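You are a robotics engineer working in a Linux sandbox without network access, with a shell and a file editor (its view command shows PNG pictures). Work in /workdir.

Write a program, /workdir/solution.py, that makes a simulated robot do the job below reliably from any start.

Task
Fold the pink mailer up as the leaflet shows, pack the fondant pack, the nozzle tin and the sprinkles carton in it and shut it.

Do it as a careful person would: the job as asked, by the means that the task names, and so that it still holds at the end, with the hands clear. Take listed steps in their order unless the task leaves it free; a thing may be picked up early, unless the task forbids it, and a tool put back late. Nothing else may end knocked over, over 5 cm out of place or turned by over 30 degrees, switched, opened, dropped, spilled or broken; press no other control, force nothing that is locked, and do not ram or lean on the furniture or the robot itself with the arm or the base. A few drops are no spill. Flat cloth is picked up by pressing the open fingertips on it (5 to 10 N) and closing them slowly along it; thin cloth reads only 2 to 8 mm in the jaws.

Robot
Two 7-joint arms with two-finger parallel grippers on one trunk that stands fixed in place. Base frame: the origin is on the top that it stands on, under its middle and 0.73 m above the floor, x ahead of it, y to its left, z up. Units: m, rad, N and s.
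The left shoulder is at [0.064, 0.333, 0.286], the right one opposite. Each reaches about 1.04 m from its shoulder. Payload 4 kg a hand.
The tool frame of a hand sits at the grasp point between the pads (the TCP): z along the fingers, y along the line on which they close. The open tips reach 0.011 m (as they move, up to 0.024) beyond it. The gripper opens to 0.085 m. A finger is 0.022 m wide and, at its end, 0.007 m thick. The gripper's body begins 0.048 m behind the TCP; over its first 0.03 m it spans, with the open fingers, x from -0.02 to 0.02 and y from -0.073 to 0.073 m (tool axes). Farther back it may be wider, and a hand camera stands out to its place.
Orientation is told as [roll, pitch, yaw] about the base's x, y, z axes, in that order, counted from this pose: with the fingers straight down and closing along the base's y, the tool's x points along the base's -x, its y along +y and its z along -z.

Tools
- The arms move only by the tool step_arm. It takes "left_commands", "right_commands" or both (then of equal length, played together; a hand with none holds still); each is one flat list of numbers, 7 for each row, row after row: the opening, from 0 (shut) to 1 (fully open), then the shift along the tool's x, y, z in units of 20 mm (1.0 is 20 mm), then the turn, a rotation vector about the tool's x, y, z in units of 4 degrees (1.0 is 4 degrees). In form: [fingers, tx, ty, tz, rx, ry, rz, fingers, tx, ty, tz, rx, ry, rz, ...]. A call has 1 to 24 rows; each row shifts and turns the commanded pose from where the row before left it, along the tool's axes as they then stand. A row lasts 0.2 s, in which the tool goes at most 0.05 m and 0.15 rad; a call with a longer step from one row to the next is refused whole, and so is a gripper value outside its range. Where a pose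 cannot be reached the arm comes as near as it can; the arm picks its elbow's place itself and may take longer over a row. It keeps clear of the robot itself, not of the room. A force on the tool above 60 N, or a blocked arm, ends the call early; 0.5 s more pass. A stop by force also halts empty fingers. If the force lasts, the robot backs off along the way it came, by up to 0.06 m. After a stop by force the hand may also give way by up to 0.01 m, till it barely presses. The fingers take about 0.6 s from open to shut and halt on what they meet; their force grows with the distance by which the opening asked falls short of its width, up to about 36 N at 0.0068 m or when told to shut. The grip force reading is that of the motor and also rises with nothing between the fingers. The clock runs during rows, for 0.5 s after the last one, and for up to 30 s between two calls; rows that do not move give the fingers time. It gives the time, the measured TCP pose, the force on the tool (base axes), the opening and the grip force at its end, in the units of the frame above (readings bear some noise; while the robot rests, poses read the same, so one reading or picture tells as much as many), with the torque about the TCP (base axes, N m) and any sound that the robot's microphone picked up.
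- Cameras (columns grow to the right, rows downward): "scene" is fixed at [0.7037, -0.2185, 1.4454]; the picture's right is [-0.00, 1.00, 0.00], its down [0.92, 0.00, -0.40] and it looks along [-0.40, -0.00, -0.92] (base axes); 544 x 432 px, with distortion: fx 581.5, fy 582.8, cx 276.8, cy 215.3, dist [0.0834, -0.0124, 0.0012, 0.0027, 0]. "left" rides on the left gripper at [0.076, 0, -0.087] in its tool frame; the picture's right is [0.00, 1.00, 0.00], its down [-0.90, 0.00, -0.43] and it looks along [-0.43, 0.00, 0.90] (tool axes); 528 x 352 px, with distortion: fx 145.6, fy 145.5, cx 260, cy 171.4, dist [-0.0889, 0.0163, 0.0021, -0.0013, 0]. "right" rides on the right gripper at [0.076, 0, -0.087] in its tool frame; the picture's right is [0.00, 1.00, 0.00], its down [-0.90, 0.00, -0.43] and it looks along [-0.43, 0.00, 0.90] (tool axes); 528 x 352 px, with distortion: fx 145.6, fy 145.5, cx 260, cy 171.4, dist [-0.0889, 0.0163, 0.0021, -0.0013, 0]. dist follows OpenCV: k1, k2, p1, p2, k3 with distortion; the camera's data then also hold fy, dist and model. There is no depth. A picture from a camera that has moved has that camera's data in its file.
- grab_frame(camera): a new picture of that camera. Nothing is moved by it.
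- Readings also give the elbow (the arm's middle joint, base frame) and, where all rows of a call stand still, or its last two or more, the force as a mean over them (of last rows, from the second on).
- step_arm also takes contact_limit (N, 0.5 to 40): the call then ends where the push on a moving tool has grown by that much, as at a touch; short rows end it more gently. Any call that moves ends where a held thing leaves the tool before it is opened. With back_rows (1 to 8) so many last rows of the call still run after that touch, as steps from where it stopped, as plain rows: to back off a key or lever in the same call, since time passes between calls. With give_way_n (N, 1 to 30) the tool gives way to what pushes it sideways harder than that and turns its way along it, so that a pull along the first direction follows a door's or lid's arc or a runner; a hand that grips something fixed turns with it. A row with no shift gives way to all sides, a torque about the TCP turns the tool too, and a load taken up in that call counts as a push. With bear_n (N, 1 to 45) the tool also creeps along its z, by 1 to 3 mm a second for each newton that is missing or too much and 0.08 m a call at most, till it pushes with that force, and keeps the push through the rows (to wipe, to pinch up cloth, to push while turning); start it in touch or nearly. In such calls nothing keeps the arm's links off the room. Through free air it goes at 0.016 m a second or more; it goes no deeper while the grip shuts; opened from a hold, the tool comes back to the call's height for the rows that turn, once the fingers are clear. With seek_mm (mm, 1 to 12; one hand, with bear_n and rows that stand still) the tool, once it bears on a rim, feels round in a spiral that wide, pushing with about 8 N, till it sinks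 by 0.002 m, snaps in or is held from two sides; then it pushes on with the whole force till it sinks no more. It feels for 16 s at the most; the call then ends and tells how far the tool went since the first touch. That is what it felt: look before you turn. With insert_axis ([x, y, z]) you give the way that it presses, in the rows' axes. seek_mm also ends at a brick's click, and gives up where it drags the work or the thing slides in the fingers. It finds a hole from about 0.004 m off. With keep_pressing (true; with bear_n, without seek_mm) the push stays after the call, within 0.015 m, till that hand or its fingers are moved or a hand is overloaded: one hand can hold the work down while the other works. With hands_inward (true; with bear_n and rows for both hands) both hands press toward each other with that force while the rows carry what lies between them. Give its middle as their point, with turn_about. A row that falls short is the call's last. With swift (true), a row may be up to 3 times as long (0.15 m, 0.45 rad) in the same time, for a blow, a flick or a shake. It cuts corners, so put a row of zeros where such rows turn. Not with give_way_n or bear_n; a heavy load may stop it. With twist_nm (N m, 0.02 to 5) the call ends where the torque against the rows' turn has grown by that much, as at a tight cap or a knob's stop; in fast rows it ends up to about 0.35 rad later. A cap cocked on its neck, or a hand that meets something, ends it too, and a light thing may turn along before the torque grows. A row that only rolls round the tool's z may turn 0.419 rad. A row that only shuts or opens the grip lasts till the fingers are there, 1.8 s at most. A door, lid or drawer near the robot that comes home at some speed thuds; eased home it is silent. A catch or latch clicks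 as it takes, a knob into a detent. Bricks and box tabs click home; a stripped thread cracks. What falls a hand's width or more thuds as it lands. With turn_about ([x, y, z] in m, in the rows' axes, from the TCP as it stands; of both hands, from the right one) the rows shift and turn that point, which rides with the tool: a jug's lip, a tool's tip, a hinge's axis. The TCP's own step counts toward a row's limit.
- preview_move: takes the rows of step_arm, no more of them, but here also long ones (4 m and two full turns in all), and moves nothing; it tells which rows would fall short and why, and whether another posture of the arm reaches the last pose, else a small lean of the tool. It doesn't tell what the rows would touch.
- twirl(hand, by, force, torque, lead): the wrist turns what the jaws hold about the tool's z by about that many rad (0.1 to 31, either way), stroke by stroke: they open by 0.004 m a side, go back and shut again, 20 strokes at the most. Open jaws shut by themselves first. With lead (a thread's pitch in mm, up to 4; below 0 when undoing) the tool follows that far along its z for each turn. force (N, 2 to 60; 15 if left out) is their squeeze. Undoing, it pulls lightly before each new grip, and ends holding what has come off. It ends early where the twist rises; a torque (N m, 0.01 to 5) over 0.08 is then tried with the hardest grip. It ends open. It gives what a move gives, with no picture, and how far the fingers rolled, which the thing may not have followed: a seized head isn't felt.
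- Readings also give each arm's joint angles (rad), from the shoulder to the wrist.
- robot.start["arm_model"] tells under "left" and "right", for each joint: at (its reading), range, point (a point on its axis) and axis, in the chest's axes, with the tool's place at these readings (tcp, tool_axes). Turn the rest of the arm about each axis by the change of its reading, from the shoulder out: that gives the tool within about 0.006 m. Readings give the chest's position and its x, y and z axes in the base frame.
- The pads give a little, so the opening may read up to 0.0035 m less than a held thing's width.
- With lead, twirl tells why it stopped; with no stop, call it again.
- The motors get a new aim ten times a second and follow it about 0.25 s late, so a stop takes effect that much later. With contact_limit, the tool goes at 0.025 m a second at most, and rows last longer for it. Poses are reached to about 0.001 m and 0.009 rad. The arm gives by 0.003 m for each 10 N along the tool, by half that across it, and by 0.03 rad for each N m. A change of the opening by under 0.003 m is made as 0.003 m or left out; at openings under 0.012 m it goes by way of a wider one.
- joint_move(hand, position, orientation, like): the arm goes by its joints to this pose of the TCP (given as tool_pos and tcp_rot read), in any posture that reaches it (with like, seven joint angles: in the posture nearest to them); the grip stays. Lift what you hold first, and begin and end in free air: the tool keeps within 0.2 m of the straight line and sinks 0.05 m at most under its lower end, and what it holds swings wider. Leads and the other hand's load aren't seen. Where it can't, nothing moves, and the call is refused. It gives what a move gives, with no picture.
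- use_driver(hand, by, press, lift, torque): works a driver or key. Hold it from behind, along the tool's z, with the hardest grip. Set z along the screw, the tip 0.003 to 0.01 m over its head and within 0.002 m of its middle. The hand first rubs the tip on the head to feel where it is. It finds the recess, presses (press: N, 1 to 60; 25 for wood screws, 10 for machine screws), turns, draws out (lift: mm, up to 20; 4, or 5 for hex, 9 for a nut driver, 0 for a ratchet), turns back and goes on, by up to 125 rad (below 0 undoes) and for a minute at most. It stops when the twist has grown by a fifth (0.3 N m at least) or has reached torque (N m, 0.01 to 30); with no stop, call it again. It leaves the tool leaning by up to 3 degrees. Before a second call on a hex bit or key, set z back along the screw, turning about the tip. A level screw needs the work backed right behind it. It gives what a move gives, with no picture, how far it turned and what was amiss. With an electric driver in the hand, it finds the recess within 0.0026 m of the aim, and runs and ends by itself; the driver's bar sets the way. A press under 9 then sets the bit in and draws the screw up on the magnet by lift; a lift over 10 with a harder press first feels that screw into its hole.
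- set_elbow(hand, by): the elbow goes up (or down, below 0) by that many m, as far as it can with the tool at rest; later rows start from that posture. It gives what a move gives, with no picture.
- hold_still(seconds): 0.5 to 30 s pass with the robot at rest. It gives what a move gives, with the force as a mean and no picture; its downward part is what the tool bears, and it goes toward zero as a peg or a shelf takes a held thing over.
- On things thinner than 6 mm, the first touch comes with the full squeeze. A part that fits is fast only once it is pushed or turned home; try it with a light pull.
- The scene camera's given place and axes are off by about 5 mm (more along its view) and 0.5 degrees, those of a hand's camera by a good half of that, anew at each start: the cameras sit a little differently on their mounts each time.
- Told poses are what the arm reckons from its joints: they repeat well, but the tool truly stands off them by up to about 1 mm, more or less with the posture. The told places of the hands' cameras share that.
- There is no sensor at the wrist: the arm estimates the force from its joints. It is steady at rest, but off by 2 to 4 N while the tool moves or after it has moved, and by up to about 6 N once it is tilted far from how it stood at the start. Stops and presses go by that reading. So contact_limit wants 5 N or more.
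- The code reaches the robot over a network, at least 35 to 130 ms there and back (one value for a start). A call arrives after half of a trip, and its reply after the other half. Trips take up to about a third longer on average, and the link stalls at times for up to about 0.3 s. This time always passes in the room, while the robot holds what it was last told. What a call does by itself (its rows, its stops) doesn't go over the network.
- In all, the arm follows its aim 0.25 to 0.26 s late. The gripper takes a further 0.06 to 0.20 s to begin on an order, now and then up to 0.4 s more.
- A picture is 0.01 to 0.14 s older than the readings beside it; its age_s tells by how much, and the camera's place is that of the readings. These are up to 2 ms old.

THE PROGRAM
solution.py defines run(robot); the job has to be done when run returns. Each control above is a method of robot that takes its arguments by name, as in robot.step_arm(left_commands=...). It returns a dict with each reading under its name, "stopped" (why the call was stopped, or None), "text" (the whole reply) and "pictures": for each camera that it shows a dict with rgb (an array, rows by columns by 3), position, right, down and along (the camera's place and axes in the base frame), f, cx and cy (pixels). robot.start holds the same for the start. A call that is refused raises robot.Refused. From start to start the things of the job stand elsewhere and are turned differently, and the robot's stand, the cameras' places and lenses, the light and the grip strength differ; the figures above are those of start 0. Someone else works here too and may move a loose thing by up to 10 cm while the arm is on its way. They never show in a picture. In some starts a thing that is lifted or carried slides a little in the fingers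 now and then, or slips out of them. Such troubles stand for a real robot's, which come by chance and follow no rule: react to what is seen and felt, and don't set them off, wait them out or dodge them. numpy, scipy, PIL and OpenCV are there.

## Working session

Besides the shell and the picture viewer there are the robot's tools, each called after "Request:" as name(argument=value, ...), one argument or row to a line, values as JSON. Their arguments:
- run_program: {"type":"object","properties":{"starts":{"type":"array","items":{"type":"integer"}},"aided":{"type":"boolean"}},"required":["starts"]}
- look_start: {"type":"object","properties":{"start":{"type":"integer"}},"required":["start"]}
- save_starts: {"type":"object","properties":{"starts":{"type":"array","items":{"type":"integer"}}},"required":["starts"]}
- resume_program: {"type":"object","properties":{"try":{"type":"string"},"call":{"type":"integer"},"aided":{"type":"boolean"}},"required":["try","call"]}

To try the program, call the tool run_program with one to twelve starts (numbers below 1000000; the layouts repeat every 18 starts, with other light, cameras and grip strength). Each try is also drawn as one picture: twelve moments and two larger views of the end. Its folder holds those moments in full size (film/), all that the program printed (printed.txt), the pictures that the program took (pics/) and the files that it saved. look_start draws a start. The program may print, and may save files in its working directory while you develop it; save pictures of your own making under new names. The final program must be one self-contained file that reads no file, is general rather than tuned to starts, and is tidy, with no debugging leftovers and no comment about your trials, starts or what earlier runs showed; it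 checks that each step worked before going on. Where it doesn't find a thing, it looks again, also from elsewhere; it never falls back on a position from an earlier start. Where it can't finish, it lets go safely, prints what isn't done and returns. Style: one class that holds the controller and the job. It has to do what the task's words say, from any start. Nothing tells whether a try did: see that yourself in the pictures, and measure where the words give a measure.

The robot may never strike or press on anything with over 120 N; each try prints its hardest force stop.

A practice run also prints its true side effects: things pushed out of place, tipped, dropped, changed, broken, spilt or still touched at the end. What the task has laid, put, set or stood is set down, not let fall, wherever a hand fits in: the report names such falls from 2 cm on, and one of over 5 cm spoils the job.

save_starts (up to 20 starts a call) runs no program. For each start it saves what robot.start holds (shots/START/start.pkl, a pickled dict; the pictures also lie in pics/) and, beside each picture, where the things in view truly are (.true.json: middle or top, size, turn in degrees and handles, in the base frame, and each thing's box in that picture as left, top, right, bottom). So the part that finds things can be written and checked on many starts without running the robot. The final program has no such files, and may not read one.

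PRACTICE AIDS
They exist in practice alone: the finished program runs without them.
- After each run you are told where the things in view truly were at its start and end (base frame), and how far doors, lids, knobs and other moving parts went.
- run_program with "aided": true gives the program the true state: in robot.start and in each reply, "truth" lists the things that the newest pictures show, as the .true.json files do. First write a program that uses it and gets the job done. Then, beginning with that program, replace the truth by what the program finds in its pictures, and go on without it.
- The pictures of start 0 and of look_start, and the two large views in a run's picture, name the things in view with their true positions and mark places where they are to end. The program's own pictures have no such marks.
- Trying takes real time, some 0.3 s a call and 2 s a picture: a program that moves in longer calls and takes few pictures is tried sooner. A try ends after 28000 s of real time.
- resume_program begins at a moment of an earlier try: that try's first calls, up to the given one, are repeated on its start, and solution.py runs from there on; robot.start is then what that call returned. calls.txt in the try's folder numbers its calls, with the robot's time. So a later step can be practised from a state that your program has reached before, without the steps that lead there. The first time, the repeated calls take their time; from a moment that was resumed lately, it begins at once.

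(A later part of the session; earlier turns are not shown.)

Request:
run_program(
  starts=[115,133,116,112,74,84],
  aided=true,
)

```text
start 115: the program ran to its end; ended at 764 s after 509 calls; force stops 0; side effects: none; picture: runs/082_start115/film.png
truly, at the start (base frame, m): pink mailer middle [0.271, -0.071, 0.002], turned 91.0 degrees; fondant pack middle [0.239, -0.417, 0.012], turned -7.0 degrees; pink mailer inside top [0.267, -0.071, 0.003], turned 91.0 degrees; nozzle tin middle [0.232, 0.281, 0.011], turned 65.0 degrees; sprinkles carton middle [0.003, 0.222, 0.013], turned -18.0 degrees; pink mailer left front ear middle [0.356, -0.195, 0.002], turned to -0.0 degrees (shut 90.0, open 0.0); pink mailer right front ear middle [0.354, 0.055, 0.002], turned to -0.0 degrees (shut 90.0, open 0.0); pink mailer left inner wall middle [0.273, -0.267, 0.002], turned to 0.0 degrees (shut 90.0, open 0.0); pink mailer right inner wall middle [0.269, 0.126, 0.002], turned to 0.0 degrees (shut 90.0, open 0.0); pink mailer left wall top middle [0.273, -0.235, 0.002], turned to 0.0 degrees (shut 90.0, open 0.0); pink mailer right wall top middle [0.27, 0.094, 0.002], turned to 0.0 degrees (shut 90.0, open 0.0); pink mailer left outer wall middle [0.272, -0.203, 0.002], turned to -0.0 degrees (shut 90.0, open 0.0); pink mailer right outer wall middle [0.27, 0.062, 0.002], turned to 0.0 degrees (shut 90.0, open 0.0); pink mailer front wall middle [0.356, -0.07, 0.002], turned to -0.0 degrees (shut 90.0, open 0.0); pink mailer right back ear middle [0.186, 0.053, 0.002], turned to 0.0 degrees (shut 90.0, open 0.0); pink mailer left back ear middle [0.188, -0.196, 0.002], turned to 0.0 degrees (shut 90.0, open 0.0)
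truly, at the end (base frame, m): pink mailer left wall top middle [0.164, -0.191, 0.059], turned to 91.6 degrees (shut 90.0, open 0.0); pink mailer left outer wall middle [0.164, -0.195, 0.031], turned to 89.5 degrees (shut 90.0, open 0.0); pink mailer left lid wing middle [0.164, -0.184, 0.038], turned to 88.2 degrees (shut 90.0, open 0.0); pink mailer left inner wall middle [0.164, -0.188, 0.031], turned to 88.4 degrees (shut 90.0, open 0.0); pink mailer tuck flap middle [0.218, -0.091, 0.033], turned to 90.4 degrees (shut 90.0, open 0.0); pink mailer front wall middle [0.221, -0.091, 0.03], turned to 89.3 degrees (shut 90.0, open 0.0); pink mailer lid middle [0.164, -0.091, 0.059], turned to 89.2 degrees (shut 90.0, open 0.0); pink mailer right wall top middle [0.165, 0.009, 0.059], turned to 91.2 degrees (shut 90.0, open 0.0); pink mailer right outer wall middle [0.165, 0.012, 0.031], turned to 89.6 degrees (shut 90.0, open 0.0); pink mailer right lid wing middle [0.165, 0.002, 0.038], turned to 88.0 degrees (shut 90.0, open 0.0)
truly, parts that move: pink mailer left front ear turns from 90 (shut) to 0 (open) degrees: -0 at the start, -0.6 to 149.8 on the way, 89.5 at the end; pink mailer right front ear turns from 90 (shut) to 0 (open) degrees: -0 at the start, -12.7 to 150.5 on the way, 89.5 at the end; pink mailer left inner wall turns from 90 (shut) to 0 (open) degrees: 0 at the start, -0.1 to 154.4 on the way, 88.4 at the end; pink mailer right inner wall turns from 90 (shut) to 0 (open) degrees: 0 at the start, 0 to 154.3 on the way, 88.9 at the end; pink mailer left wall top turns from 90 (shut) to 0 (open) degrees: 0 at the start, -0.1 to 95 on the way, 91.6 at the end; pink mailer right wall top turns from 90 (shut) to 0 (open) degrees: 0 at the start,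 0 to 94.1 on the way, 91.2 at the end; pink mailer left outer wall turns from 90 (shut) to 0 (open) degrees: -0 at the start, -0.1 to 90.6 on the way, 89.5 at the end; pink mailer right outer wall turns from 90 (shut) to 0 (open) degrees: 0 at the start, -0.1 to 90.5 on the way, 89.6 at the end
Trouble while moving the nozzle tin aside: stopped in row 1 (left hand): the held thing left the tool; the commanded pose is now the measured one.
The mailer is folded, packed and shut.
end 509 763.0

start 133: the program ran to its end; ended at 848 s after 556 calls; force stops 0; side effects: none; picture: runs/082_start133/film.png
truly, at the start (base frame, m): pink mailer middle [0.271, -0.071, 0.002], turned 90.0 degrees; fondant pack middle [0.239, -0.417, 0.012], turned -7.0 degrees; pink mailer inside top [0.267, -0.071, 0.003], turned 90.0 degrees; nozzle tin middle [0.232, 0.281, 0.011], turned 65.0 degrees; pink mailer left front ear middle [0.356, -0.195, 0.002], turned to -0.0 degrees (shut 90.0, open 0.0); pink mailer right front ear middle [0.354, 0.055, 0.002], turned to -0.0 degrees (shut 90.0, open 0.0); pink mailer left outer wall middle [0.272, -0.203, 0.002], turned to -0.0 degrees (shut 90.0, open 0.0); pink mailer left wall top middle [0.272, -0.236, 0.002], turned to 0.0 degrees (shut 90.0, open 0.0); pink mailer left inner wall middle [0.273, -0.267, 0.002], turned to 0.0 degrees (shut 90.0, open 0.0); pink mailer front wall middle [0.356, -0.07, 0.002], turned to -0.0 degrees (shut 90.0, open 0.0); pink mailer right inner wall middle [0.269, 0.126, 0.002], turned to 0.0 degrees (shut 90.0, open 0.0); pink mailer right wall top middle [0.27, 0.094, 0.002], turned to 0.0 degrees (shut 90.0, open 0.0); pink mailer right outer wall middle [0.27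, 0.062, 0.002], turned to 0.0 degrees (shut 90.0, open 0.0); pink mailer left back ear middle [0.188, -0.196, 0.002], turned to 0.0 degrees (shut 90.0, open 0.0); pink mailer back wall middle [0.185, -0.071, 0.002], turned to -0.0 degrees (shut 90.0, open 0.0); pink mailer right back ear middle [0.186, 0.053, 0.002], turned to 0.0 degrees (shut 90.0, open 0.0)
truly, at the end (base frame, m): pink mailer left wall top middle [0.169, -0.19, 0.059], turned to 92.2 degrees (shut 90.0, open 0.0); pink mailer left outer wall middle [0.169, -0.193, 0.031], turned to 89.6 degrees (shut 90.0, open 0.0); pink mailer left lid wing middle [0.169, -0.183, 0.037], turned to 87.7 degrees (shut 90.0, open 0.0); pink mailer left inner wall middle [0.169, -0.187, 0.031], turned to 88.3 degrees (shut 90.0, open 0.0); pink mailer front wall middle [0.227, -0.09, 0.03], turned to 89.1 degrees (shut 90.0, open 0.0); pink mailer lid middle [0.17, -0.09, 0.059], turned to 89.7 degrees (shut 90.0, open 0.0); pink mailer right wall top middle [0.171, 0.01, 0.059], turned to 91.0 degrees (shut 90.0, open 0.0); pink mailer right outer wall middle [0.171, 0.014, 0.031], turned to 89.6 degrees (shut 90.0, open 0.0); pink mailer right lid wing middle [0.171, 0.003, 0.037], turned to 87.7 degrees (shut 90.0, open 0.0)
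truly, parts that move: pink mailer left front ear turns from 90 (shut) to 0 (open) degrees: -0 at the start, -0.8 to 150.7 on the way, 89.5 at the end; pink mailer right front ear turns from 90 (shut) to 0 (open) degrees: -0 at the start, -10.5 to 152.1 on the way, 89.5 at the end; pink mailer left outer wall turns from 90 (shut) to 0 (open) degrees: -0 at the start, -0.1 to 90.6 on the way, 89.6 at the end; pink mailer left wall top turns from 90 (shut) to 0 (open) degrees: 0 at the start, -0.1 to 94.1 on the way, 92.2 at the end; pink mailer left inner wall turns from 90 (shut) to 0 (open) degrees: 0 at the start, 0 to 154.4 on the way, 88.3 at the end; pink mailer front wall turns from 90 (shut) to 0 (open) degrees: -0 at the start, -0 to 139.8 on the way, 89.1 at the end; pink mailer right inner wall turns from 90 (shut) to 0 (open) degrees: 0 at the start, 0 to 154.3 on the way, 89.4 at the end; pink mailer right wall top turns from 90 (shut) to 0 (open) degrees: 0 at the start, 0 to 94.1 on the way, 91 at the end
Trouble while moving the sprinkles carton aside: out of reach, approached as far as the arm can: row 14 (row 14: the arm would meet the robot's body; short by 0.016 m and 0.087 rad).
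Trouble while packing the nozzle tin: stopped in row 8 (left hand): the held thing left the tool; the commanded pose is now the measured one.
The mailer is folded, packed and shut.
end 556 847.5

start 116: the program ran to its end; ended at 806 s after 516 calls; force stops 0; side effects: none; picture: runs/082_start116/film.png
truly, at the start (base frame, m): pink mailer middle [0.166, -0.06, 0.002], turned 81.0 degrees; fondant pack middle [0.187, -0.383, 0.012], turned 0.0 degrees; pink mailer inside top [0.162, -0.059, 0.003], turned 81.0 degrees; nozzle tin middle [0.157, 0.322, 0.011], turned 93.0 degrees; sprinkles carton middle [0.091, 0.226, 0.013], turned 119.0 degrees; pink mailer left front ear middle [0.228, -0.197, 0.002], turned to -0.0 degrees (shut 90.0, open 0.0); pink mailer right front ear middle [0.269, 0.049, 0.002], turned to -0.0 degrees (shut 90.0, open 0.0); pink mailer front wall middle [0.25, -0.074, 0.002], turned to 0.0 degrees (shut 90.0, open 0.0); pink mailer right inner wall middle [0.198, 0.134, 0.002], turned to 0.0 degrees (shut 90.0, open 0.0); pink mailer right wall top middle [0.193, 0.103, 0.002], turned to 0.0 degrees (shut 90.0, open 0.0); pink mailer right outer wall middle [0.188, 0.071, 0.002], turned to -0.0 degrees (shut 90.0, open 0.0); pink mailer left outer wall middle [0.144, -0.191, 0.002], turned to -0.0 degrees (shut 90.0, open 0.0); pink mailer left wall top middle [0.139, -0.222, 0.002], turned to 0.0 degrees (shut 90.0, open 0.0); pink mailer left inner wall middle [0.134, -0.254, 0.002], turned to 0.0 degrees (shut 90.0, open 0.0)
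truly, at the end (base frame, m): pink mailer left wall top middle [0.169, -0.19, 0.059], turned to 92.4 degrees (shut 90.0, open 0.0); pink mailer left outer wall middle [0.169, -0.194, 0.031], turned to 89.6 degrees (shut 90.0, open 0.0); pink mailer left lid wing middle [0.169, -0.183, 0.037], turned to 88.2 degrees (shut 90.0, open 0.0); pink mailer left inner wall middle [0.169, -0.187, 0.031], turned to 87.6 degrees (shut 90.0, open 0.0); pink mailer front wall middle [0.227, -0.091, 0.03], turned to 89.8 degrees (shut 90.0, open 0.0); pink mailer tuck flap middle [0.224, -0.091, 0.031], turned to 88.9 degrees (shut 90.0, open 0.0); pink mailer lid middle [0.17, -0.09, 0.058], turned to 90.6 degrees (shut 90.0, open 0.0); pink mailer back wall middle [0.115, -0.089, 0.031], turned to 90.6 degrees (shut 90.0, open 0.0); pink mailer right wall top middle [0.172, 0.01, 0.06], turned to 90.9 degrees (shut 90.0, open 0.0); pink mailer right outer wall middle [0.172, 0.013, 0.031], turned to 89.6 degrees (shut 90.0, open 0.0); pink mailer right inner wall middle [0.172, 0.007, 0.031], turned to 89.2 degrees (shut 90.0, open 0.0)
truly, parts that move: pink mailer left front ear turns from 90 (shut) to 0 (open) degrees: -0 at the start, -11.1 to 152.6 on the way, 89.5 at the end; pink mailer right front ear turns from 90 (shut) to 0 (open) degrees: -0 at the start, -0.8 to 150.4 on the way, 89.5 at the end; pink mailer front wall turns from 90 (shut) to 0 (open) degrees: 0 at the start, 0 to 140.1 on the way, 89.8 at the end; pink mailer right inner wall turns from 90 (shut) to 0 (open) degrees: 0 at the start, 0 to 154.4 on the way, 89.2 at the end; pink mailer right wall top turns from 90 (shut) to 0 (open) degrees: 0 at the start, 0 to 94.1 on the way, 90.9 at the end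; pink mailer right outer wall turns from 90 (shut) to 0 (open) degrees: -0 at the start, -0.1 to 90.5 on the way, 89.6 at the end; pink mailer left outer wall turns from 90 (shut) to 0 (open) degrees: -0 at the start, -0.1 to 90.6 on the way, 89.6 at the end; pink mailer left wall top turns from 90 (shut) to 0 (open) degrees: 0 at the start, -0.1 to 94.1 on the way, 92.4 at the end
The mailer is folded, packed and shut.
end 516 805.4

start 112: the program ran to its end; ended at 744 s after 482 calls; force stops 0; side effects: none; picture: runs/082_start112/film.png
truly, at the start (base frame, m): pink mailer middle [0.198, -0.139, 0.002], turned 90.0 degrees; fondant pack middle [0.22, -0.449, 0.012], turned -144.0 degrees; pink mailer inside top [0.194, -0.139, 0.003], turned 90.0 degrees; nozzle tin middle [0.185, 0.181, 0.011], turned -123.0 degrees; sprinkles carton middle [0.206, 0.336, 0.013], turned -178.0 degrees; pink mailer left front ear middle [0.282, -0.263, 0.002], turned to -0.0 degrees (shut 90.0, open 0.0); pink mailer front wall middle [0.283, -0.139, 0.002], turned to 0.0 degrees (shut 90.0, open 0.0); pink mailer left wall top middle [0.198, -0.303, 0.002], turned to 0.0 degrees (shut 90.0, open 0.0); pink mailer left inner wall middle [0.198, -0.335, 0.002], turned to 0.0 degrees (shut 90.0, open 0.0); pink mailer left outer wall middle [0.198, -0.271, 0.002], turned to -0.0 degrees (shut 90.0, open 0.0); pink mailer right front ear middle [0.282, -0.014, 0.002], turned to -0.0 degrees (shut 90.0, open 0.0); pink mailer left back ear middle [0.113, -0.263, 0.002], turned to 0.0 degrees (shut 90.0, open 0.0); pink mailer right inner wall middle [0.197, 0.058, 0.002], turned to 0.0 degrees (shut 90.0, open 0.0); pink mailer right wall top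 middle [0.197, 0.026, 0.002], turned to 0.0 degrees (shut 90.0, open 0.0); pink mailer right outer wall middle [0.197, -0.006, 0.002], turned to -0.0 degrees (shut 90.0, open 0.0); pink mailer back wall middle [0.112, -0.139, 0.002], turned to -0.0 degrees (shut 90.0, open 0.0)
truly, at the end (base frame, m): pink mailer left wall top middle [0.17, -0.192, 0.059], turned to 92.4 degrees (shut 90.0, open 0.0); pink mailer left outer wall middle [0.17, -0.195, 0.031], turned to 89.6 degrees (shut 90.0, open 0.0); pink mailer left lid wing middle [0.17, -0.185, 0.038], turned to 88.2 degrees (shut 90.0, open 0.0); pink mailer left inner wall middle [0.17, -0.189, 0.031], turned to 87.6 degrees (shut 90.0, open 0.0); pink mailer tuck flap middle [0.225, -0.092, 0.033], turned to 90.2 degrees (shut 90.0, open 0.0); pink mailer front wall middle [0.228, -0.092, 0.03], turned to 89.3 degrees (shut 90.0, open 0.0); pink mailer lid middle [0.17, -0.092, 0.059], turned to 89.4 degrees (shut 90.0, open 0.0); pink mailer right wall top middle [0.172, 0.008, 0.06], turned to 90.9 degrees (shut 90.0, open 0.0); pink mailer right outer wall middle [0.172, 0.012, 0.031], turned to 89.6 degrees (shut 90.0, open 0.0); pink mailer right inner wall middle [0.172, 0.005, 0.031], turned to 89.3 degrees (shut 90.0, open 0.0); pink mailer right lid wing middle [0.172, 0.001, 0.038], turned to 88.0 degrees (shut 90.0, open 0.0)
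truly, parts that move: pink mailer left front ear turns from 90 (shut) to 0 (open) degrees: -0 at the start, -0.9 to 151.7 on the way, 89.5 at the end; pink mailer front wall turns from 90 (shut) to 0 (open) degrees: 0 at the start, 0 to 139.5 on the way, 89.3 at the end; pink mailer left wall top turns from 90 (shut) to 0 (open) degrees: 0 at the start, 0 to 95.1 on the way, 92.4 at the end; pink mailer left inner wall turns from 90 (shut) to 0 (open) degrees: 0 at the start, 0 to 154.4 on the way, 87.6 at the end; pink mailer left outer wall turns from 90 (shut) to 0 (open) degrees: -0 at the start, -0.1 to 90.6 on the way, 89.6 at the end; pink mailer right front ear turns from 90 (shut) to 0 (open) degrees: -0 at the start, -9.8 to 150.8 on the way, 89.5 at the end; pink mailer left back ear turns from 90 (shut) to 0 (open) degrees: 0 at the start, 0 to 148.6 on the way, 89.5 at the end; pink mailer right inner wall turns from 90 (shut) to 0 (open) degrees: 0 at the start, 0 to 154.3 on the way, 89.3 at the end
The mailer is folded, packed and shut.
end 482 743.5

start 74: the program ran to its end; ended at 751 s after 494 calls; force stops 0; side effects: none; picture: runs/082_start74/film.png
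truly, at the start (base frame, m): pink mailer middle [0.237, -0.083, 0.002], turned 91.0 degrees; fondant pack middle [0.224, -0.478, 0.012], turned 23.0 degrees; pink mailer inside top [0.233, -0.083, 0.003], turned 91.0 degrees; nozzle tin middle [0.321, 0.142, 0.011], turned -121.0 degrees; sprinkles carton middle [0.111, 0.137, 0.013], turned -138.0 degrees; pink mailer right front ear middle [0.318, 0.044, 0.002], turned to -0.0 degrees (shut 90.0, open 0.0); pink mailer front wall middle [0.322, -0.081, 0.002], turned to 0.0 degrees (shut 90.0, open 0.0); pink mailer right outer wall middle [0.234, 0.05, 0.002], turned to -0.0 degrees (shut 90.0, open 0.0); pink mailer right wall top middle [0.233, 0.082, 0.002], turned to 0.0 degrees (shut 90.0, open 0.0); pink mailer right inner wall middle [0.233, 0.114, 0.002], turned to 0.0 degrees (shut 90.0, open 0.0); pink mailer left front ear middle [0.324, -0.206, 0.002], turned to -0.0 degrees (shut 90.0, open 0.0); pink mailer right back ear middle [0.15, 0.04, 0.002], turned to 0.0 degrees (shut 90.0, open 0.0); pink mailer back wall middle [0.151, -0.085, 0.002], turned to -0.0 degrees (shut 90.0, open 0.0); pink mailer left outer wall middle [0.24, -0.215, 0.002], turned to -0.0 degrees (shut 90.0, open 0.0); pink mailer left wall top middle [0.241, -0.247, 0.002], turned to 0.0 degrees (shut 90.0, open 0.0); pink mailer left back ear middle [0.156, -0.209, 0.002], turned to 0.0 degrees (shut 90.0, open 0.0)
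truly, at the end (base frame, m): pink mailer left wall top middle [0.169, -0.191, 0.059], turned to 91.7 degrees (shut 90.0, open 0.0); pink mailer left outer wall middle [0.169, -0.195, 0.031], turned to 89.5 degrees (shut 90.0, open 0.0); pink mailer left lid wing middle [0.169, -0.184, 0.038], turned to 88.4 degrees (shut 90.0, open 0.0); pink mailer left inner wall middle [0.169, -0.188, 0.031], turned to 88.0 degrees (shut 90.0, open 0.0); pink mailer tuck flap middle [0.225, -0.092, 0.033], turned to 89.7 degrees (shut 90.0, open 0.0); pink mailer front wall middle [0.228, -0.092, 0.03], turned to 89.8 degrees (shut 90.0, open 0.0); pink mailer lid middle [0.17, -0.091, 0.059], turned to 89.9 degrees (shut 90.0, open 0.0); pink mailer back wall middle [0.115, -0.09, 0.031], turned to 90.4 degrees (shut 90.0, open 0.0); pink mailer right wall top middle [0.173, 0.009, 0.06], turned to 90.8 degrees (shut 90.0, open 0.0); pink mailer right outer wall middle [0.173, 0.012, 0.031], turned to 89.5 degrees (shut 90.0, open 0.0); pink mailer right inner wall middle [0.173, 0.006, 0.031], turned to 89.1 degrees (shut 90.0, open 0.0); pink mailer right lid wing middle [0.172, 0.002, 0.038], turned to 88.2 degrees (shut 90.0, open 0.0)
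truly, parts that move: pink mailer right front ear turns from 90 (shut) to 0 (open) degrees: -0 at the start, -10.7 to 150.4 on the way, 89.5 at the end; pink mailer front wall turns from 90 (shut) to 0 (open) degrees: 0 at the start, 0 to 140 on the way, 89.8 at the end; pink mailer right outer wall turns from 90 (shut) to 0 (open) degrees: -0 at the start, -0.1 to 90.6 on the way, 89.5 at the end; pink mailer right wall top turns from 90 (shut) to 0 (open) degrees: 0 at the start, 0 to 94 on the way, 90.8 at the end; pink mailer right inner wall turns from 90 (shut) to 0 (open) degrees: 0 at the start, 0 to 154.3 on the way, 89.1 at the end; pink mailer left front ear turns from 90 (shut) to 0 (open) degrees: -0 at the start, -10.7 to 150.3 on the way, 89.5 at the end; pink mailer right back ear turns from 90 (shut) to 0 (open) degrees: 0 at the start, -0.1 to 151.4 on the way, 89.5 at the end; pink mailer back wall turns from 90 (shut) to 0 (open) degrees: -0 at the start, -0 to 91.3 on the way, 90.4 at the end
The mailer is folded, packed and shut.
end 494 751.0

start 84: the program ran to its end; ended at 810 s after 521 calls; force stops 0; side effects: none; picture: runs/082_start84/film.png
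truly, at the start (base frame, m): pink mailer middle [0.223, -0.234, 0.002], turned 77.0 degrees; fondant pack middle [0.175, -0.571, 0.012], turned 173.0 degrees; pink mailer inside top [0.219, -0.233, 0.003], turned 77.0 degrees; nozzle tin middle [0.268, 0.231, 0.011], turned 113.0 degrees; sprinkles carton middle [0.112, 0.065, 0.013], turned -130.0 degrees; pink mailer right front ear middle [0.334, -0.132, 0.002], turned to -0.0 degrees (shut 90.0, open 0.0); pink mailer right inner wall middle [0.268, -0.043, 0.002], turned to 0.0 degrees (shut 90.0, open 0.0); pink mailer right wall top middle [0.261, -0.074, 0.002], turned to 0.0 degrees (shut 90.0, open 0.0); pink mailer right outer wall middle [0.253, -0.105, 0.002], turned to -0.0 degrees (shut 90.0, open 0.0); pink mailer right back ear middle [0.17, -0.093, 0.002], turned to 0.0 degrees (shut 90.0, open 0.0); pink mailer front wall middle [0.306, -0.254, 0.002], turned to 0.0 degrees (shut 90.0, open 0.0); pink mailer back wall middle [0.14, -0.214, 0.002], turned to -0.0 degrees (shut 90.0, open 0.0); pink mailer right lid wing middle [0.083, -0.085, 0.002], turned to 0.0 degrees (shut 90.0, open 0.0); pink mailer left front ear middle [0.276, -0.375, 0.002], turned to -0.0 degrees (shut 90.0, open 0.0); pink mailer lid middle [0.058, -0.195, 0.002], turned to -0.0 degrees (shut 90.0, open 0.0); pink mailer left inner wall middle [0.178, -0.425, 0.002], turned to 0.0 degrees (shut 90.0, open 0.0)
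truly, at the end (base frame, m): pink mailer left wall top middle [0.167, -0.191, 0.059], turned to 92.2 degrees (shut 90.0, open 0.0); pink mailer left outer wall middle [0.166, -0.194, 0.031], turned to 89.6 degrees (shut 90.0, open 0.0); pink mailer left lid wing middle [0.166, -0.183, 0.037], turned to 88.2 degrees (shut 90.0, open 0.0); pink mailer left inner wall middle [0.167, -0.187, 0.031], turned to 87.7 degrees (shut 90.0, open 0.0); pink mailer front wall middle [0.225, -0.091, 0.03], turned to 89.5 degrees (shut 90.0, open 0.0); pink mailer tuck flap middle [0.222, -0.091, 0.032], turned to 89.4 degrees (shut 90.0, open 0.0); pink mailer lid middle [0.167, -0.09, 0.059], turned to 90.2 degrees (shut 90.0, open 0.0); pink mailer back wall middle [0.112, -0.09, 0.031], turned to 90.9 degrees (shut 90.0, open 0.0); pink mailer right wall top middle [0.17, 0.01, 0.06], turned to 91.0 degrees (shut 90.0, open 0.0); pink mailer right outer wall middle [0.17, 0.013, 0.031], turned to 89.6 degrees (shut 90.0, open 0.0); pink mailer right inner wall middle [0.17, 0.006, 0.031], turned to 89.1 degrees (shut 90.0, open 0.0); pink mailer right lid wing middle [0.169, 0.002, 0.037], turned to 88.0 degrees (shut 90.0, open 0.0)
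truly, parts that move: pink mailer right front ear turns from 90 (shut) to 0 (open) degrees: -0 at the start, -9.9 to 151.6 on the way, 89.5 at the end; pink mailer right inner wall turns from 90 (shut) to 0 (open) degrees: 0 at the start, 0 to 154.4 on the way, 89.1 at the end; pink mailer right wall top turns from 90 (shut) to 0 (open) degrees: 0 at the start, 0 to 94.1 on the way, 91 at the end; pink mailer right outer wall turns from 90 (shut) to 0 (open) degrees: -0 at the start, -0.1 to 90.5 on the way, 89.6 at the end; pink mailer right back ear turns from 90 (shut) to 0 (open) degrees: 0 at the start, 0 to 149.1 on the way, 89.5 at the end; pink mailer front wall turns from 90 (shut) to 0 (open) degrees: 0 at the start, 0 to 139.6 on the way, 89.5 at the end; pink mailer back wall turns from 90 (shut) to 0 (open) degrees: -0 at the start, -0.1 to 91.3 on the way, 90.9 at the end; pink mailer right lid wing turns from 90 (shut) to 0 (open) degrees: 0 at the start, -0.1 to 94 on the way, 88 at the end
The mailer is folded, packed and shut.
end 521 810.0
```

```bash
cd /workdir; grep -c OK /tmp/mcA.txt; grep FAIL /tmp/mcA.txt | cut -c1-250; grep "PICK\|TROUBLE" runs/082_start133/log.txt runs/082_start115/log.txt | cut -c1-200; cat src/f_shut.py
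```

```text
39
1000 FAIL 3 A drop 3 ('fondant pack', array([ 250., -339.]), 168, (75, 42, 24)) 3 [] Trouble while packing the fondant pack: there is no way to move the fondant pack.
runs/082_start133/log.txt: PICK nozzle tin at [233.1 279.6] left angle 0 lean 32 cost 12 for pick_up:1753<park<make_way
runs/082_start133/log.txt: PICK sprinkles carton at [  4.1 222.3] left angle 180 lean 48 cost 20 for pick_up:1753<park<make_way
runs/082_start133/log.txt:TROUBLE Trouble while moving the sprinkles carton aside: out of reach, approached as far as the arm can: row 14 (row 14: the arm would meet the robot's body; short by 0.016 m
runs/082_start133/log.txt: PICK sprinkles carton at [  3.8 222.9] right angle 270 lean -24 cost 71 for pick_up:1753<park<make_way
runs/082_start133/log.txt: PICK fondant pack at [ 241.2 -417.4] right angle 0 lean 16 cost 4 for pick_up:1753<put_in<pack
runs/082_start133/log.txt: PICK nozzle tin at [290.1 329.2] left angle 0 lean 8 cost 0 for pick_up:1753<put_in<pack
runs/082_start133/log.txt:TROUBLE Trouble while packing the nozzle tin: stopped in row 8 (left hand): the held thing left the tool; the commanded pose is now the measured one.
runs/082_start133/log.txt: PICK nozzle tin at [275.2 246.2] left angle 0 lean 8 cost 0 for pick_up:1753<put_in<pack
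runs/082_start133/log.txt: PICK sprinkles carton at [ 291.4 -355.4] right angle 0 lean 8 cost 0 for pick_up:1753<put_in<pack
runs/082_start115/log.txt: PICK nozzle tin at [231.7 280.3] left angle 0 lean 32 cost 12 for pick_up:1753<park<make_way
runs/082_start115/log.txt:TROUBLE Trouble while moving the nozzle tin aside: stopped in row 1 (left hand): the held thing left the tool; the commanded pose is now the measured one.
runs/082_start115/log.txt: PICK nozzle tin at [224.3 281.9] left angle 0 lean 24 cost 8 for pick_up:1753<park<make_way
runs/082_start115/log.txt: PICK sprinkles carton at [  2.1 223.1] left angle 180 lean 48 cost 20 for pick_up:1753<park<make_way
runs/082_start115/log.txt: PICK fondant pack at [ 239.5 -415.5] right angle 0 lean 16 cost 4 for pick_up:1753<put_in<pack
runs/082_start115/log.txt: PICK nozzle tin at [290. 330.] left angle 0 lean 8 cost 0 for pick_up:1753<put_in<pack
runs/082_start115/log.txt: PICK sprinkles carton at [255. 430.] left angle 180 lean 8 cost 0 for pick_up:1753<put_in<pack
    # ---- Shutting ----

    @staticmethod
    def on_lid(tilt, off=0., along=75, u=0):
        """Open fingertips on the lid's outer face."""
        return aim(carry(lid_frame(tilt), (u, 1.5 + off, along)), 90, (0, -12), 70, x=-11)

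    @staticmethod
    def at_tuck(tilt, bend, along=30, off=0., u=68):
        """A level hand that reaches in from the right, with its fingers flat to the bent tuck flap."""
        flap = lid_frame(tilt) @ frame((0, 0, 109.7)) @ turn(X, bend)
        return flap @ frame((-u - 24, off, along)) @ turn(Y, 90)

    @staticmethod
    def beside(side):
        return aim((side * 150, -40, 200), 90 - 90 * side, (0, -8))

    def lower_lid(self):
        """Folds both wings in and tips the lid till they are between the walls, then sets its crease."""
        def wing(side, fold, tilt):
            return (lid_frame(tilt) @ turn(Z, -side * fold, np.array([side * 92., 0, 0]))
                    @ aim((side * 124, 0, 67), 90 - 90 * side, (-side * 3, 0)))

        def both(poses):
            return {self.hand(side): poses(side) for side in SIDES}

        def on(tilt, off=0):
            return self.on_lid(tilt, off, u=25)

        def leave(side):
            hand, pose = self.hand(side), drawn_back(wing(side, 94, 40), 36)
            self.grip({hand: 40})
            self.move(hand, pose, frame((side * 55, 0, 0)) @ pose, self.beside(side))

        if self.belief['lid'] > 42:
            return
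        self.place('packing')
        start, folds = max(2, self.belief['lid']), {side: self.belief['wing', side] for side in SIDES}
        self.grip(dict.fromkeys(HANDS, 36))
        self.approach(both(lambda side: drawn_back(wing(side, folds[side], start), 55)))
        self.play(both(lambda side: [wing(side, folds[side], start)]))
        self.pinch(*HANDS)
        self.play(both(lambda side: [wing(side, fold, start) for fold in np.linspace(folds[side], 94, 9)[1:]]))
        stations = list(zip(glide(self.site, PLACES['shutting'], 6), np.linspace(start, 40, 7)[1:]))
        self.play(both(lambda side: [on_table(*site) @ wing(side, 94, tilt) for site, tilt in stations]), base=WORLD,
                  spin=18)
        self.belief.update(zip(SITE, PLACES['shutting']))
        self.expect({'back': 91.3}, 1)
        self.expect({'lid': 40, ('wing', 1): 87, ('wing', -1): 87})
        leave(1)
        self.grip({'left': 70})
        self.travel({'left': up(on(40, 10), 70)})
        self.raise_elbow('left')
        self.move('left', on(40, 10))
        self.move('left', on(40), speed=50)
        leave(-1)
        self.move('left', on(50), on(62), on(70), on(78), speed=80)
        self.wait(3)
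        self.move('left', on(68), on(58), on(50), speed=60)
        self.move('left', on(46, 15), up(on(46, 15), 40))
        self.confirm('lid', 55, 42)

    def nudge(self, stage):
        """Slides the mailer, whose front wall is under the lid, between the open fingertips of both hands."""
        def ends(off, z=28):
            return {self.hand(side): aim((side * (104.5 + off), 0, z), 90 - 90 * side, (side * 22, side * 5 - 30),
                                         50, x=-11) for side in SIDES}

        self.grip(dict.fromkeys(HANDS, 50))
        self.approach(ends(45, 110))
        for off, speed in ((14, 150), (-3, 30)):
            self.play({hand: [pose] for hand, pose in ends(off).items()}, speed)
        self.slide(stage, *HANDS)
        for off, z in ((14, 28), (45, 130)):
            self.play({hand: [pose] for hand, pose in ends(off, z).items()}, 120)
        self.look()

    def tuck_in(self):
        """Creases the tuck flap with the lid half up, and pushes it in behind the front wall."""
        def stop(off, z):
            return aim((-30, 56.5 + off + .268 * (59 - z), z), 90, (0, -15), 70, x=-11)

        def face(tilt, bend, off=0, u=68):
            return self.at_tuck(tilt, bend, 18, 8.5 + off, u)

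        start = self.belief['lid'], min(self.belief['tuck'], 60)
        tilt = min(start[0], 52)
        self.grip({'left': 70, 'right': 50})
        self.travel({'right': self.beside(-1), 'left': stop(25, 165)})
        self.swing('right', self.box @ self.at_tuck(tilt, 0, u=160), TUCKING_JOINTS)
        self.move('left', stop(25, 135), stop(14, 44))
        self.move('left', stop(0, 44), speed=60)
        self.move('right', self.at_tuck(*start, u=125), self.at_tuck(*start))
        self.pinch('right')
        self.move('right', *(self.at_tuck(*angles) for angles in np.linspace(start, (tilt, 90), 8)))
        self.wait(3)
        self.move('right', self.at_tuck(tilt, 70), self.at_tuck(tilt, 50))
        self.grip({'right': 40})
        self.move('right', self.at_tuck(tilt, 50, u=102), face(tilt, 48, 16, 102))
        self.grip({'right': 0})
        self.move('right', face(tilt, 48, 16))
        self.move('right', *(face(tilt, bend) for bend in (56, 68, 82, 98, 116)), speed=80)
        self.move('right', face(60, 116), face(66, 114), face(71, 108), face(72, 98), speed=60)
        self.move('right', face(70, 90, 6), face(70, 90, 6, 150))
        self.move('left', stop(14, 44), stop(40, 125))
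        self.press_lid()
        self.move('right', self.at_tuck(tilt, 20, u=180), spin=42)
        self.swing('right', self.box @ self.beside(-1), RESTING_JOINTS)

    def press_lid(self):
        self.move('left', self.on_lid(62, 15, 85))
        self.move('left', *(self.on_lid(tilt, 0, 85) for tilt in (70, 80, 91)), speed=80)
        self.wait(4)
        self.move('left', self.on_lid(84, 0, 85), speed=15)
        self.lift('left', 100)

    def shut(self):
        tucked = self.belief['lid'] + self.belief['tuck'] > 160
        if self.astray('shutting') and not (tucked and self.belief['lid'] > 82):
            self.nudge('shutting')
        if not tucked:
            self.tuck_in()
        elif self.belief['lid'] <= 82:
            self.grip({'left': 70})
            self.travel({'left': up(self.on_lid(62, 15, 85), 40)})
            self.press_lid()
        self.rest()
        self.expect({'tuck': 89}, 1)
        self.confirm('lid', 89, 82)
        self.confirm('tuck', 89, 72)
```

View /workdir/runs/082_start133/film.png

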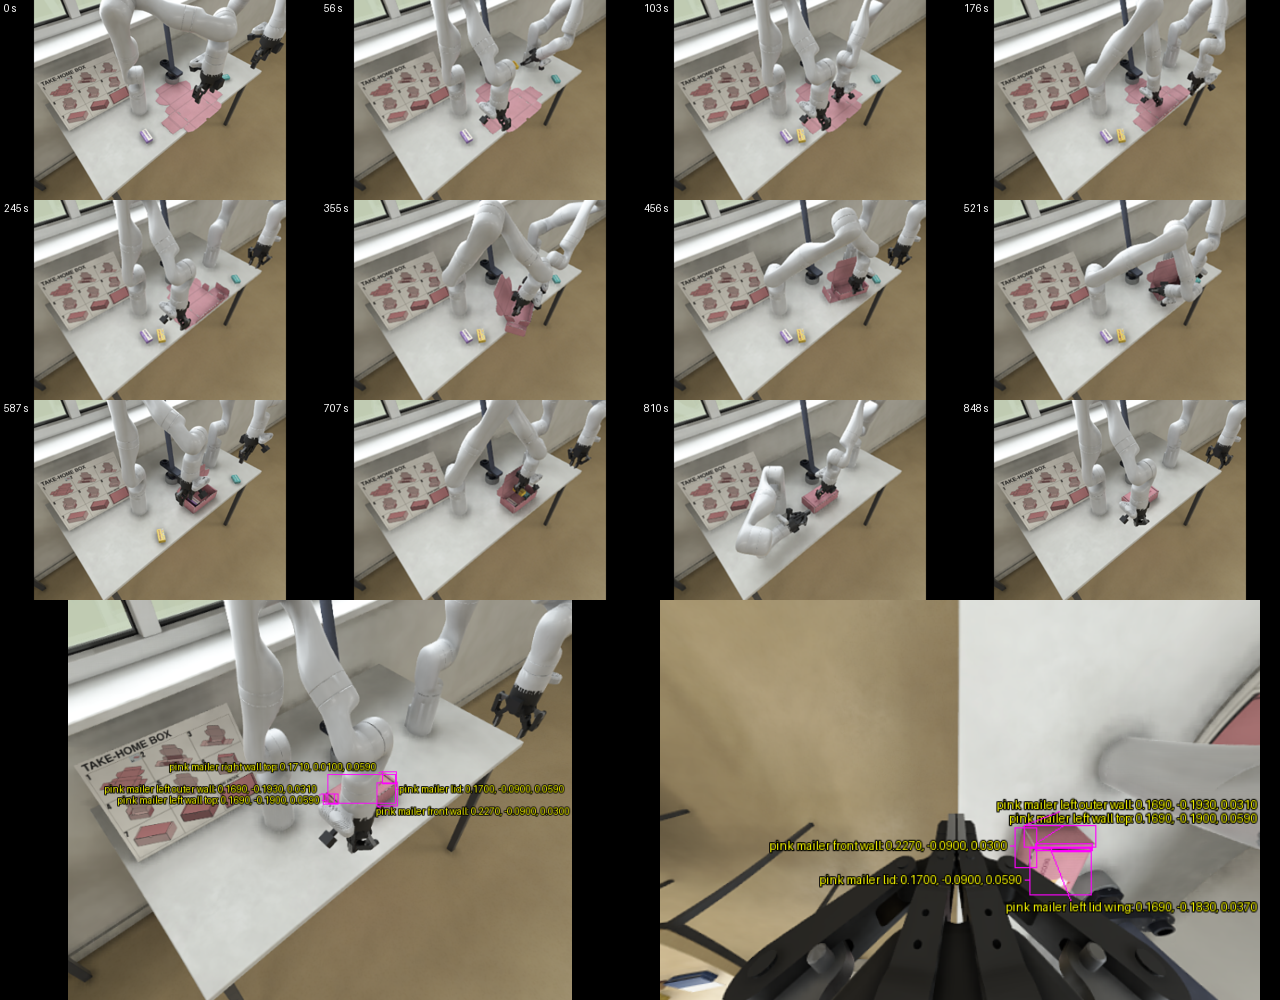

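```bash
cd /workdir/dev; python3 mc.py show 1000 2>&1 | cut -c1-260; cat /tmp/mcA.txt | cut -c1-200 | tail -42
```

```text
1000 FAIL 3 A drop 3 ('fondant pack', array([ 250., -339.]), 168, (75, 42, 24)) 3 [] Trouble while packing the fondant pack: there is no way to move the fondant pack.
   pick noz at [275. 118.] left angle 180 lean 8 cost 0 for pick_up
   pick spr at [ 36. 175.] right angle 180 lean 8 cost 32 for pick_up
   pick fon at [ 156. -602.] right angle 180 lean 8 cost 0 for pick_up
Trouble while packing the fondant pack: dropped.
Trouble while packing the fondant pack: there is no way to move the fondant pack.
Trouble while packing the fondant pack: there is no way to move the fondant pack.
Stopped: packing the fondant pack keeps failing. Not done: packing the fondant pack; packing the nozzle tin; packing the sprinkles carton.

{'fondant pack': (array([ 250., -339.]), 168), 'nozzle tin': (array([290., 330.]), -180), 'sprinkles carton': (array([ 290., -380.]), -150)} []
1000 FAIL 3 A drop 3 ('fondant pack', array([ 250., -339.]), 168, (75, 42, 24)) 3 [] Trouble while packing the fondant pack: there is no way to move the fondant pack.
1001 OK  16 A drop 4 ('nozzle tin', array([256., 370.]), -4, (70, 22, 40)) 7 [] 
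1002 OK  10 B drop 2 ('sprinkles carton', array([231.,  11.]), 104, (72, 38, 25)) 6 [('where<w', 'sill', 16)] 
1003 OK  5 B shift 1 ('sprinkles carton', array([ 199., -183.]), 33) 6 [] 
1004 OK  13 A shift 1 ('nozzle tin', array([307., 103.]), -20) 6 [] 
1005 OK  7 A drop 1 ('nozzle tin', array([288., 342.]), -8, (70, 22, 40)) 5 [('where<w', 'trunk', 2)] 
1006 OK  9 B shift 2 ('nozzle tin', array([  16., -146.]), -161) 6 [('where<w', 'sill', 7)] 
1007 OK  0 A drop 1 ('nozzle tin', array([301., 322.]), 11, (70, 40, 22)) 5 [] 
1008 OK  6 B shift 1 ('fondant pack', array([316., 421.]), 84) 6 [('where<w', 'sill', 16)] 
1009 OK  13 A shift 1 ('nozzle tin', array([217., 102.]), -20) 6 [] 
1010 OK  12 A drop 1 ('nozzle tin', array([268., 300.]), 137, (70, 40, 22)) 6 [] 
1011 OK  5 B shift 2 ('nozzle tin', array([ 120., -139.]), 125) 6 [] 
1012 OK  13 A shift 2 ('sprinkles carton', array([ 58., 125.]), 162) 6 [] 
1013 OK  2 A shift 4 ('nozzle tin', array([256., 266.]), 0) 6 [] 
1014 OK  10 B shift 3 ('fondant pack', array([187., 485.]), -101) 6 [('where<w', 'sill', 16)] 
1015 OK  10 B shift 2 ('sprinkles carton', array([  36., -137.]), 60) 6 [('where<w', 'sill', 16)] 
1016 OK  11 A drop 2 ('sprinkles carton', array([ 186., -157.]), -161, (72, 38, 25)) 6 [] 
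1017 OK  17 A shift 5 ('sprinkles carton', array([185., 445.]), 0) 6 [] 
1018 OK  16 A shift 3 ('fondant pack', array([ 294., -561.]), 49) 6 [] 
1019 OK  6 B shift 2 ('sprinkles carton', array([  53., -191.]), 62) 7 [('where<w', 'sill', 16)] 
1020 OK  15 A drop 3 ('fondant pack', array([ 246., -326.]), -149, (75, 24, 42)) 6 [] 
1021 OK  3 A shift 2 ('sprinkles carton', array([ 92., 172.]), 50) 6 [] 
1022 OK  15 A shift 1 ('sprinkles carton', array([288., 251.]), 69) 6 [] 
1023 OK  4 A drop 2 ('fondant pack', array([ 243., -201.]), 175, (75, 42, 24)) 5 [] 
1024 OK  10 B drop 2 ('sprinkles carton', array([221., -17.]), 81, (72, 38, 25)) 6 [('where<w', 'sill', 16)] 
1025 OK  13 A shift 5 ('sprinkles carton', array([288., 459.]), -180) 6 [] 
1026 OK  11 A shift 1 ('nozzle tin', array([251., 189.]), -134) 6 [] 
1027 OK  11 A shift 1 ('nozzle tin', array([187., 120.]), -134) 6 [] 
1028 OK  10 B drop 5 ('sprinkles carton', array([285., 266.]), -154, (72, 38, 25)) 6 [('where<w', 'sill', 16)] 
1029 OK  10 B shift 5 ('sprinkles carton', array([346., 398.]), 180) 7 [('where<w', 'sill', 16)] 
1030 OK  6 B drop 2 ('sprinkles carton', array([ 150., -200.]), 71, (72, 38, 25)) 7 [('where<w', 'sill', 15)] 
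1031 OK  16 A drop 4 ('nozzle tin', array([262., 197.]), -23, (70, 40, 22)) 6 [] 
1032 OK  7 A shift 5 ('sprinkles carton', array([ 257., -315.]), 150) 6 [('where<w', 'trunk', 2)] 
1033 OK  10 B shift 5 ('sprinkles carton', array([242., 417.]), 180) 6 [('where<w', 'sill', 16)] 
1034 OK  10 B drop 5 ('sprinkles carton', array([275., 345.]), -178, (72, 25, 38)) 6 [('where<w', 'sill', 16)] 
1035 OK  3 A drop 2 ('sprinkles carton', array([220.,  40.]), 1, (72, 38, 25)) 6 [] 
1036 OK  6 B shift 2 ('sprinkles carton', array([  90., -209.]), 62) 7 [('where<w', 'sill', 16)] 
1037 OK  7 A drop 2 ('sprinkles carton', array([196.,  85.]), -65, (72, 38, 25)) 6 [('where<w', 'trunk', 2)] 
1038 OK  8 A shift 2 ('sprinkles carton', array([ 28., 165.]), 119) 6 [] 
1039 OK  9 B shift 5 ('sprinkles carton', array([ 207., -359.]), 0) 6 [] 
```

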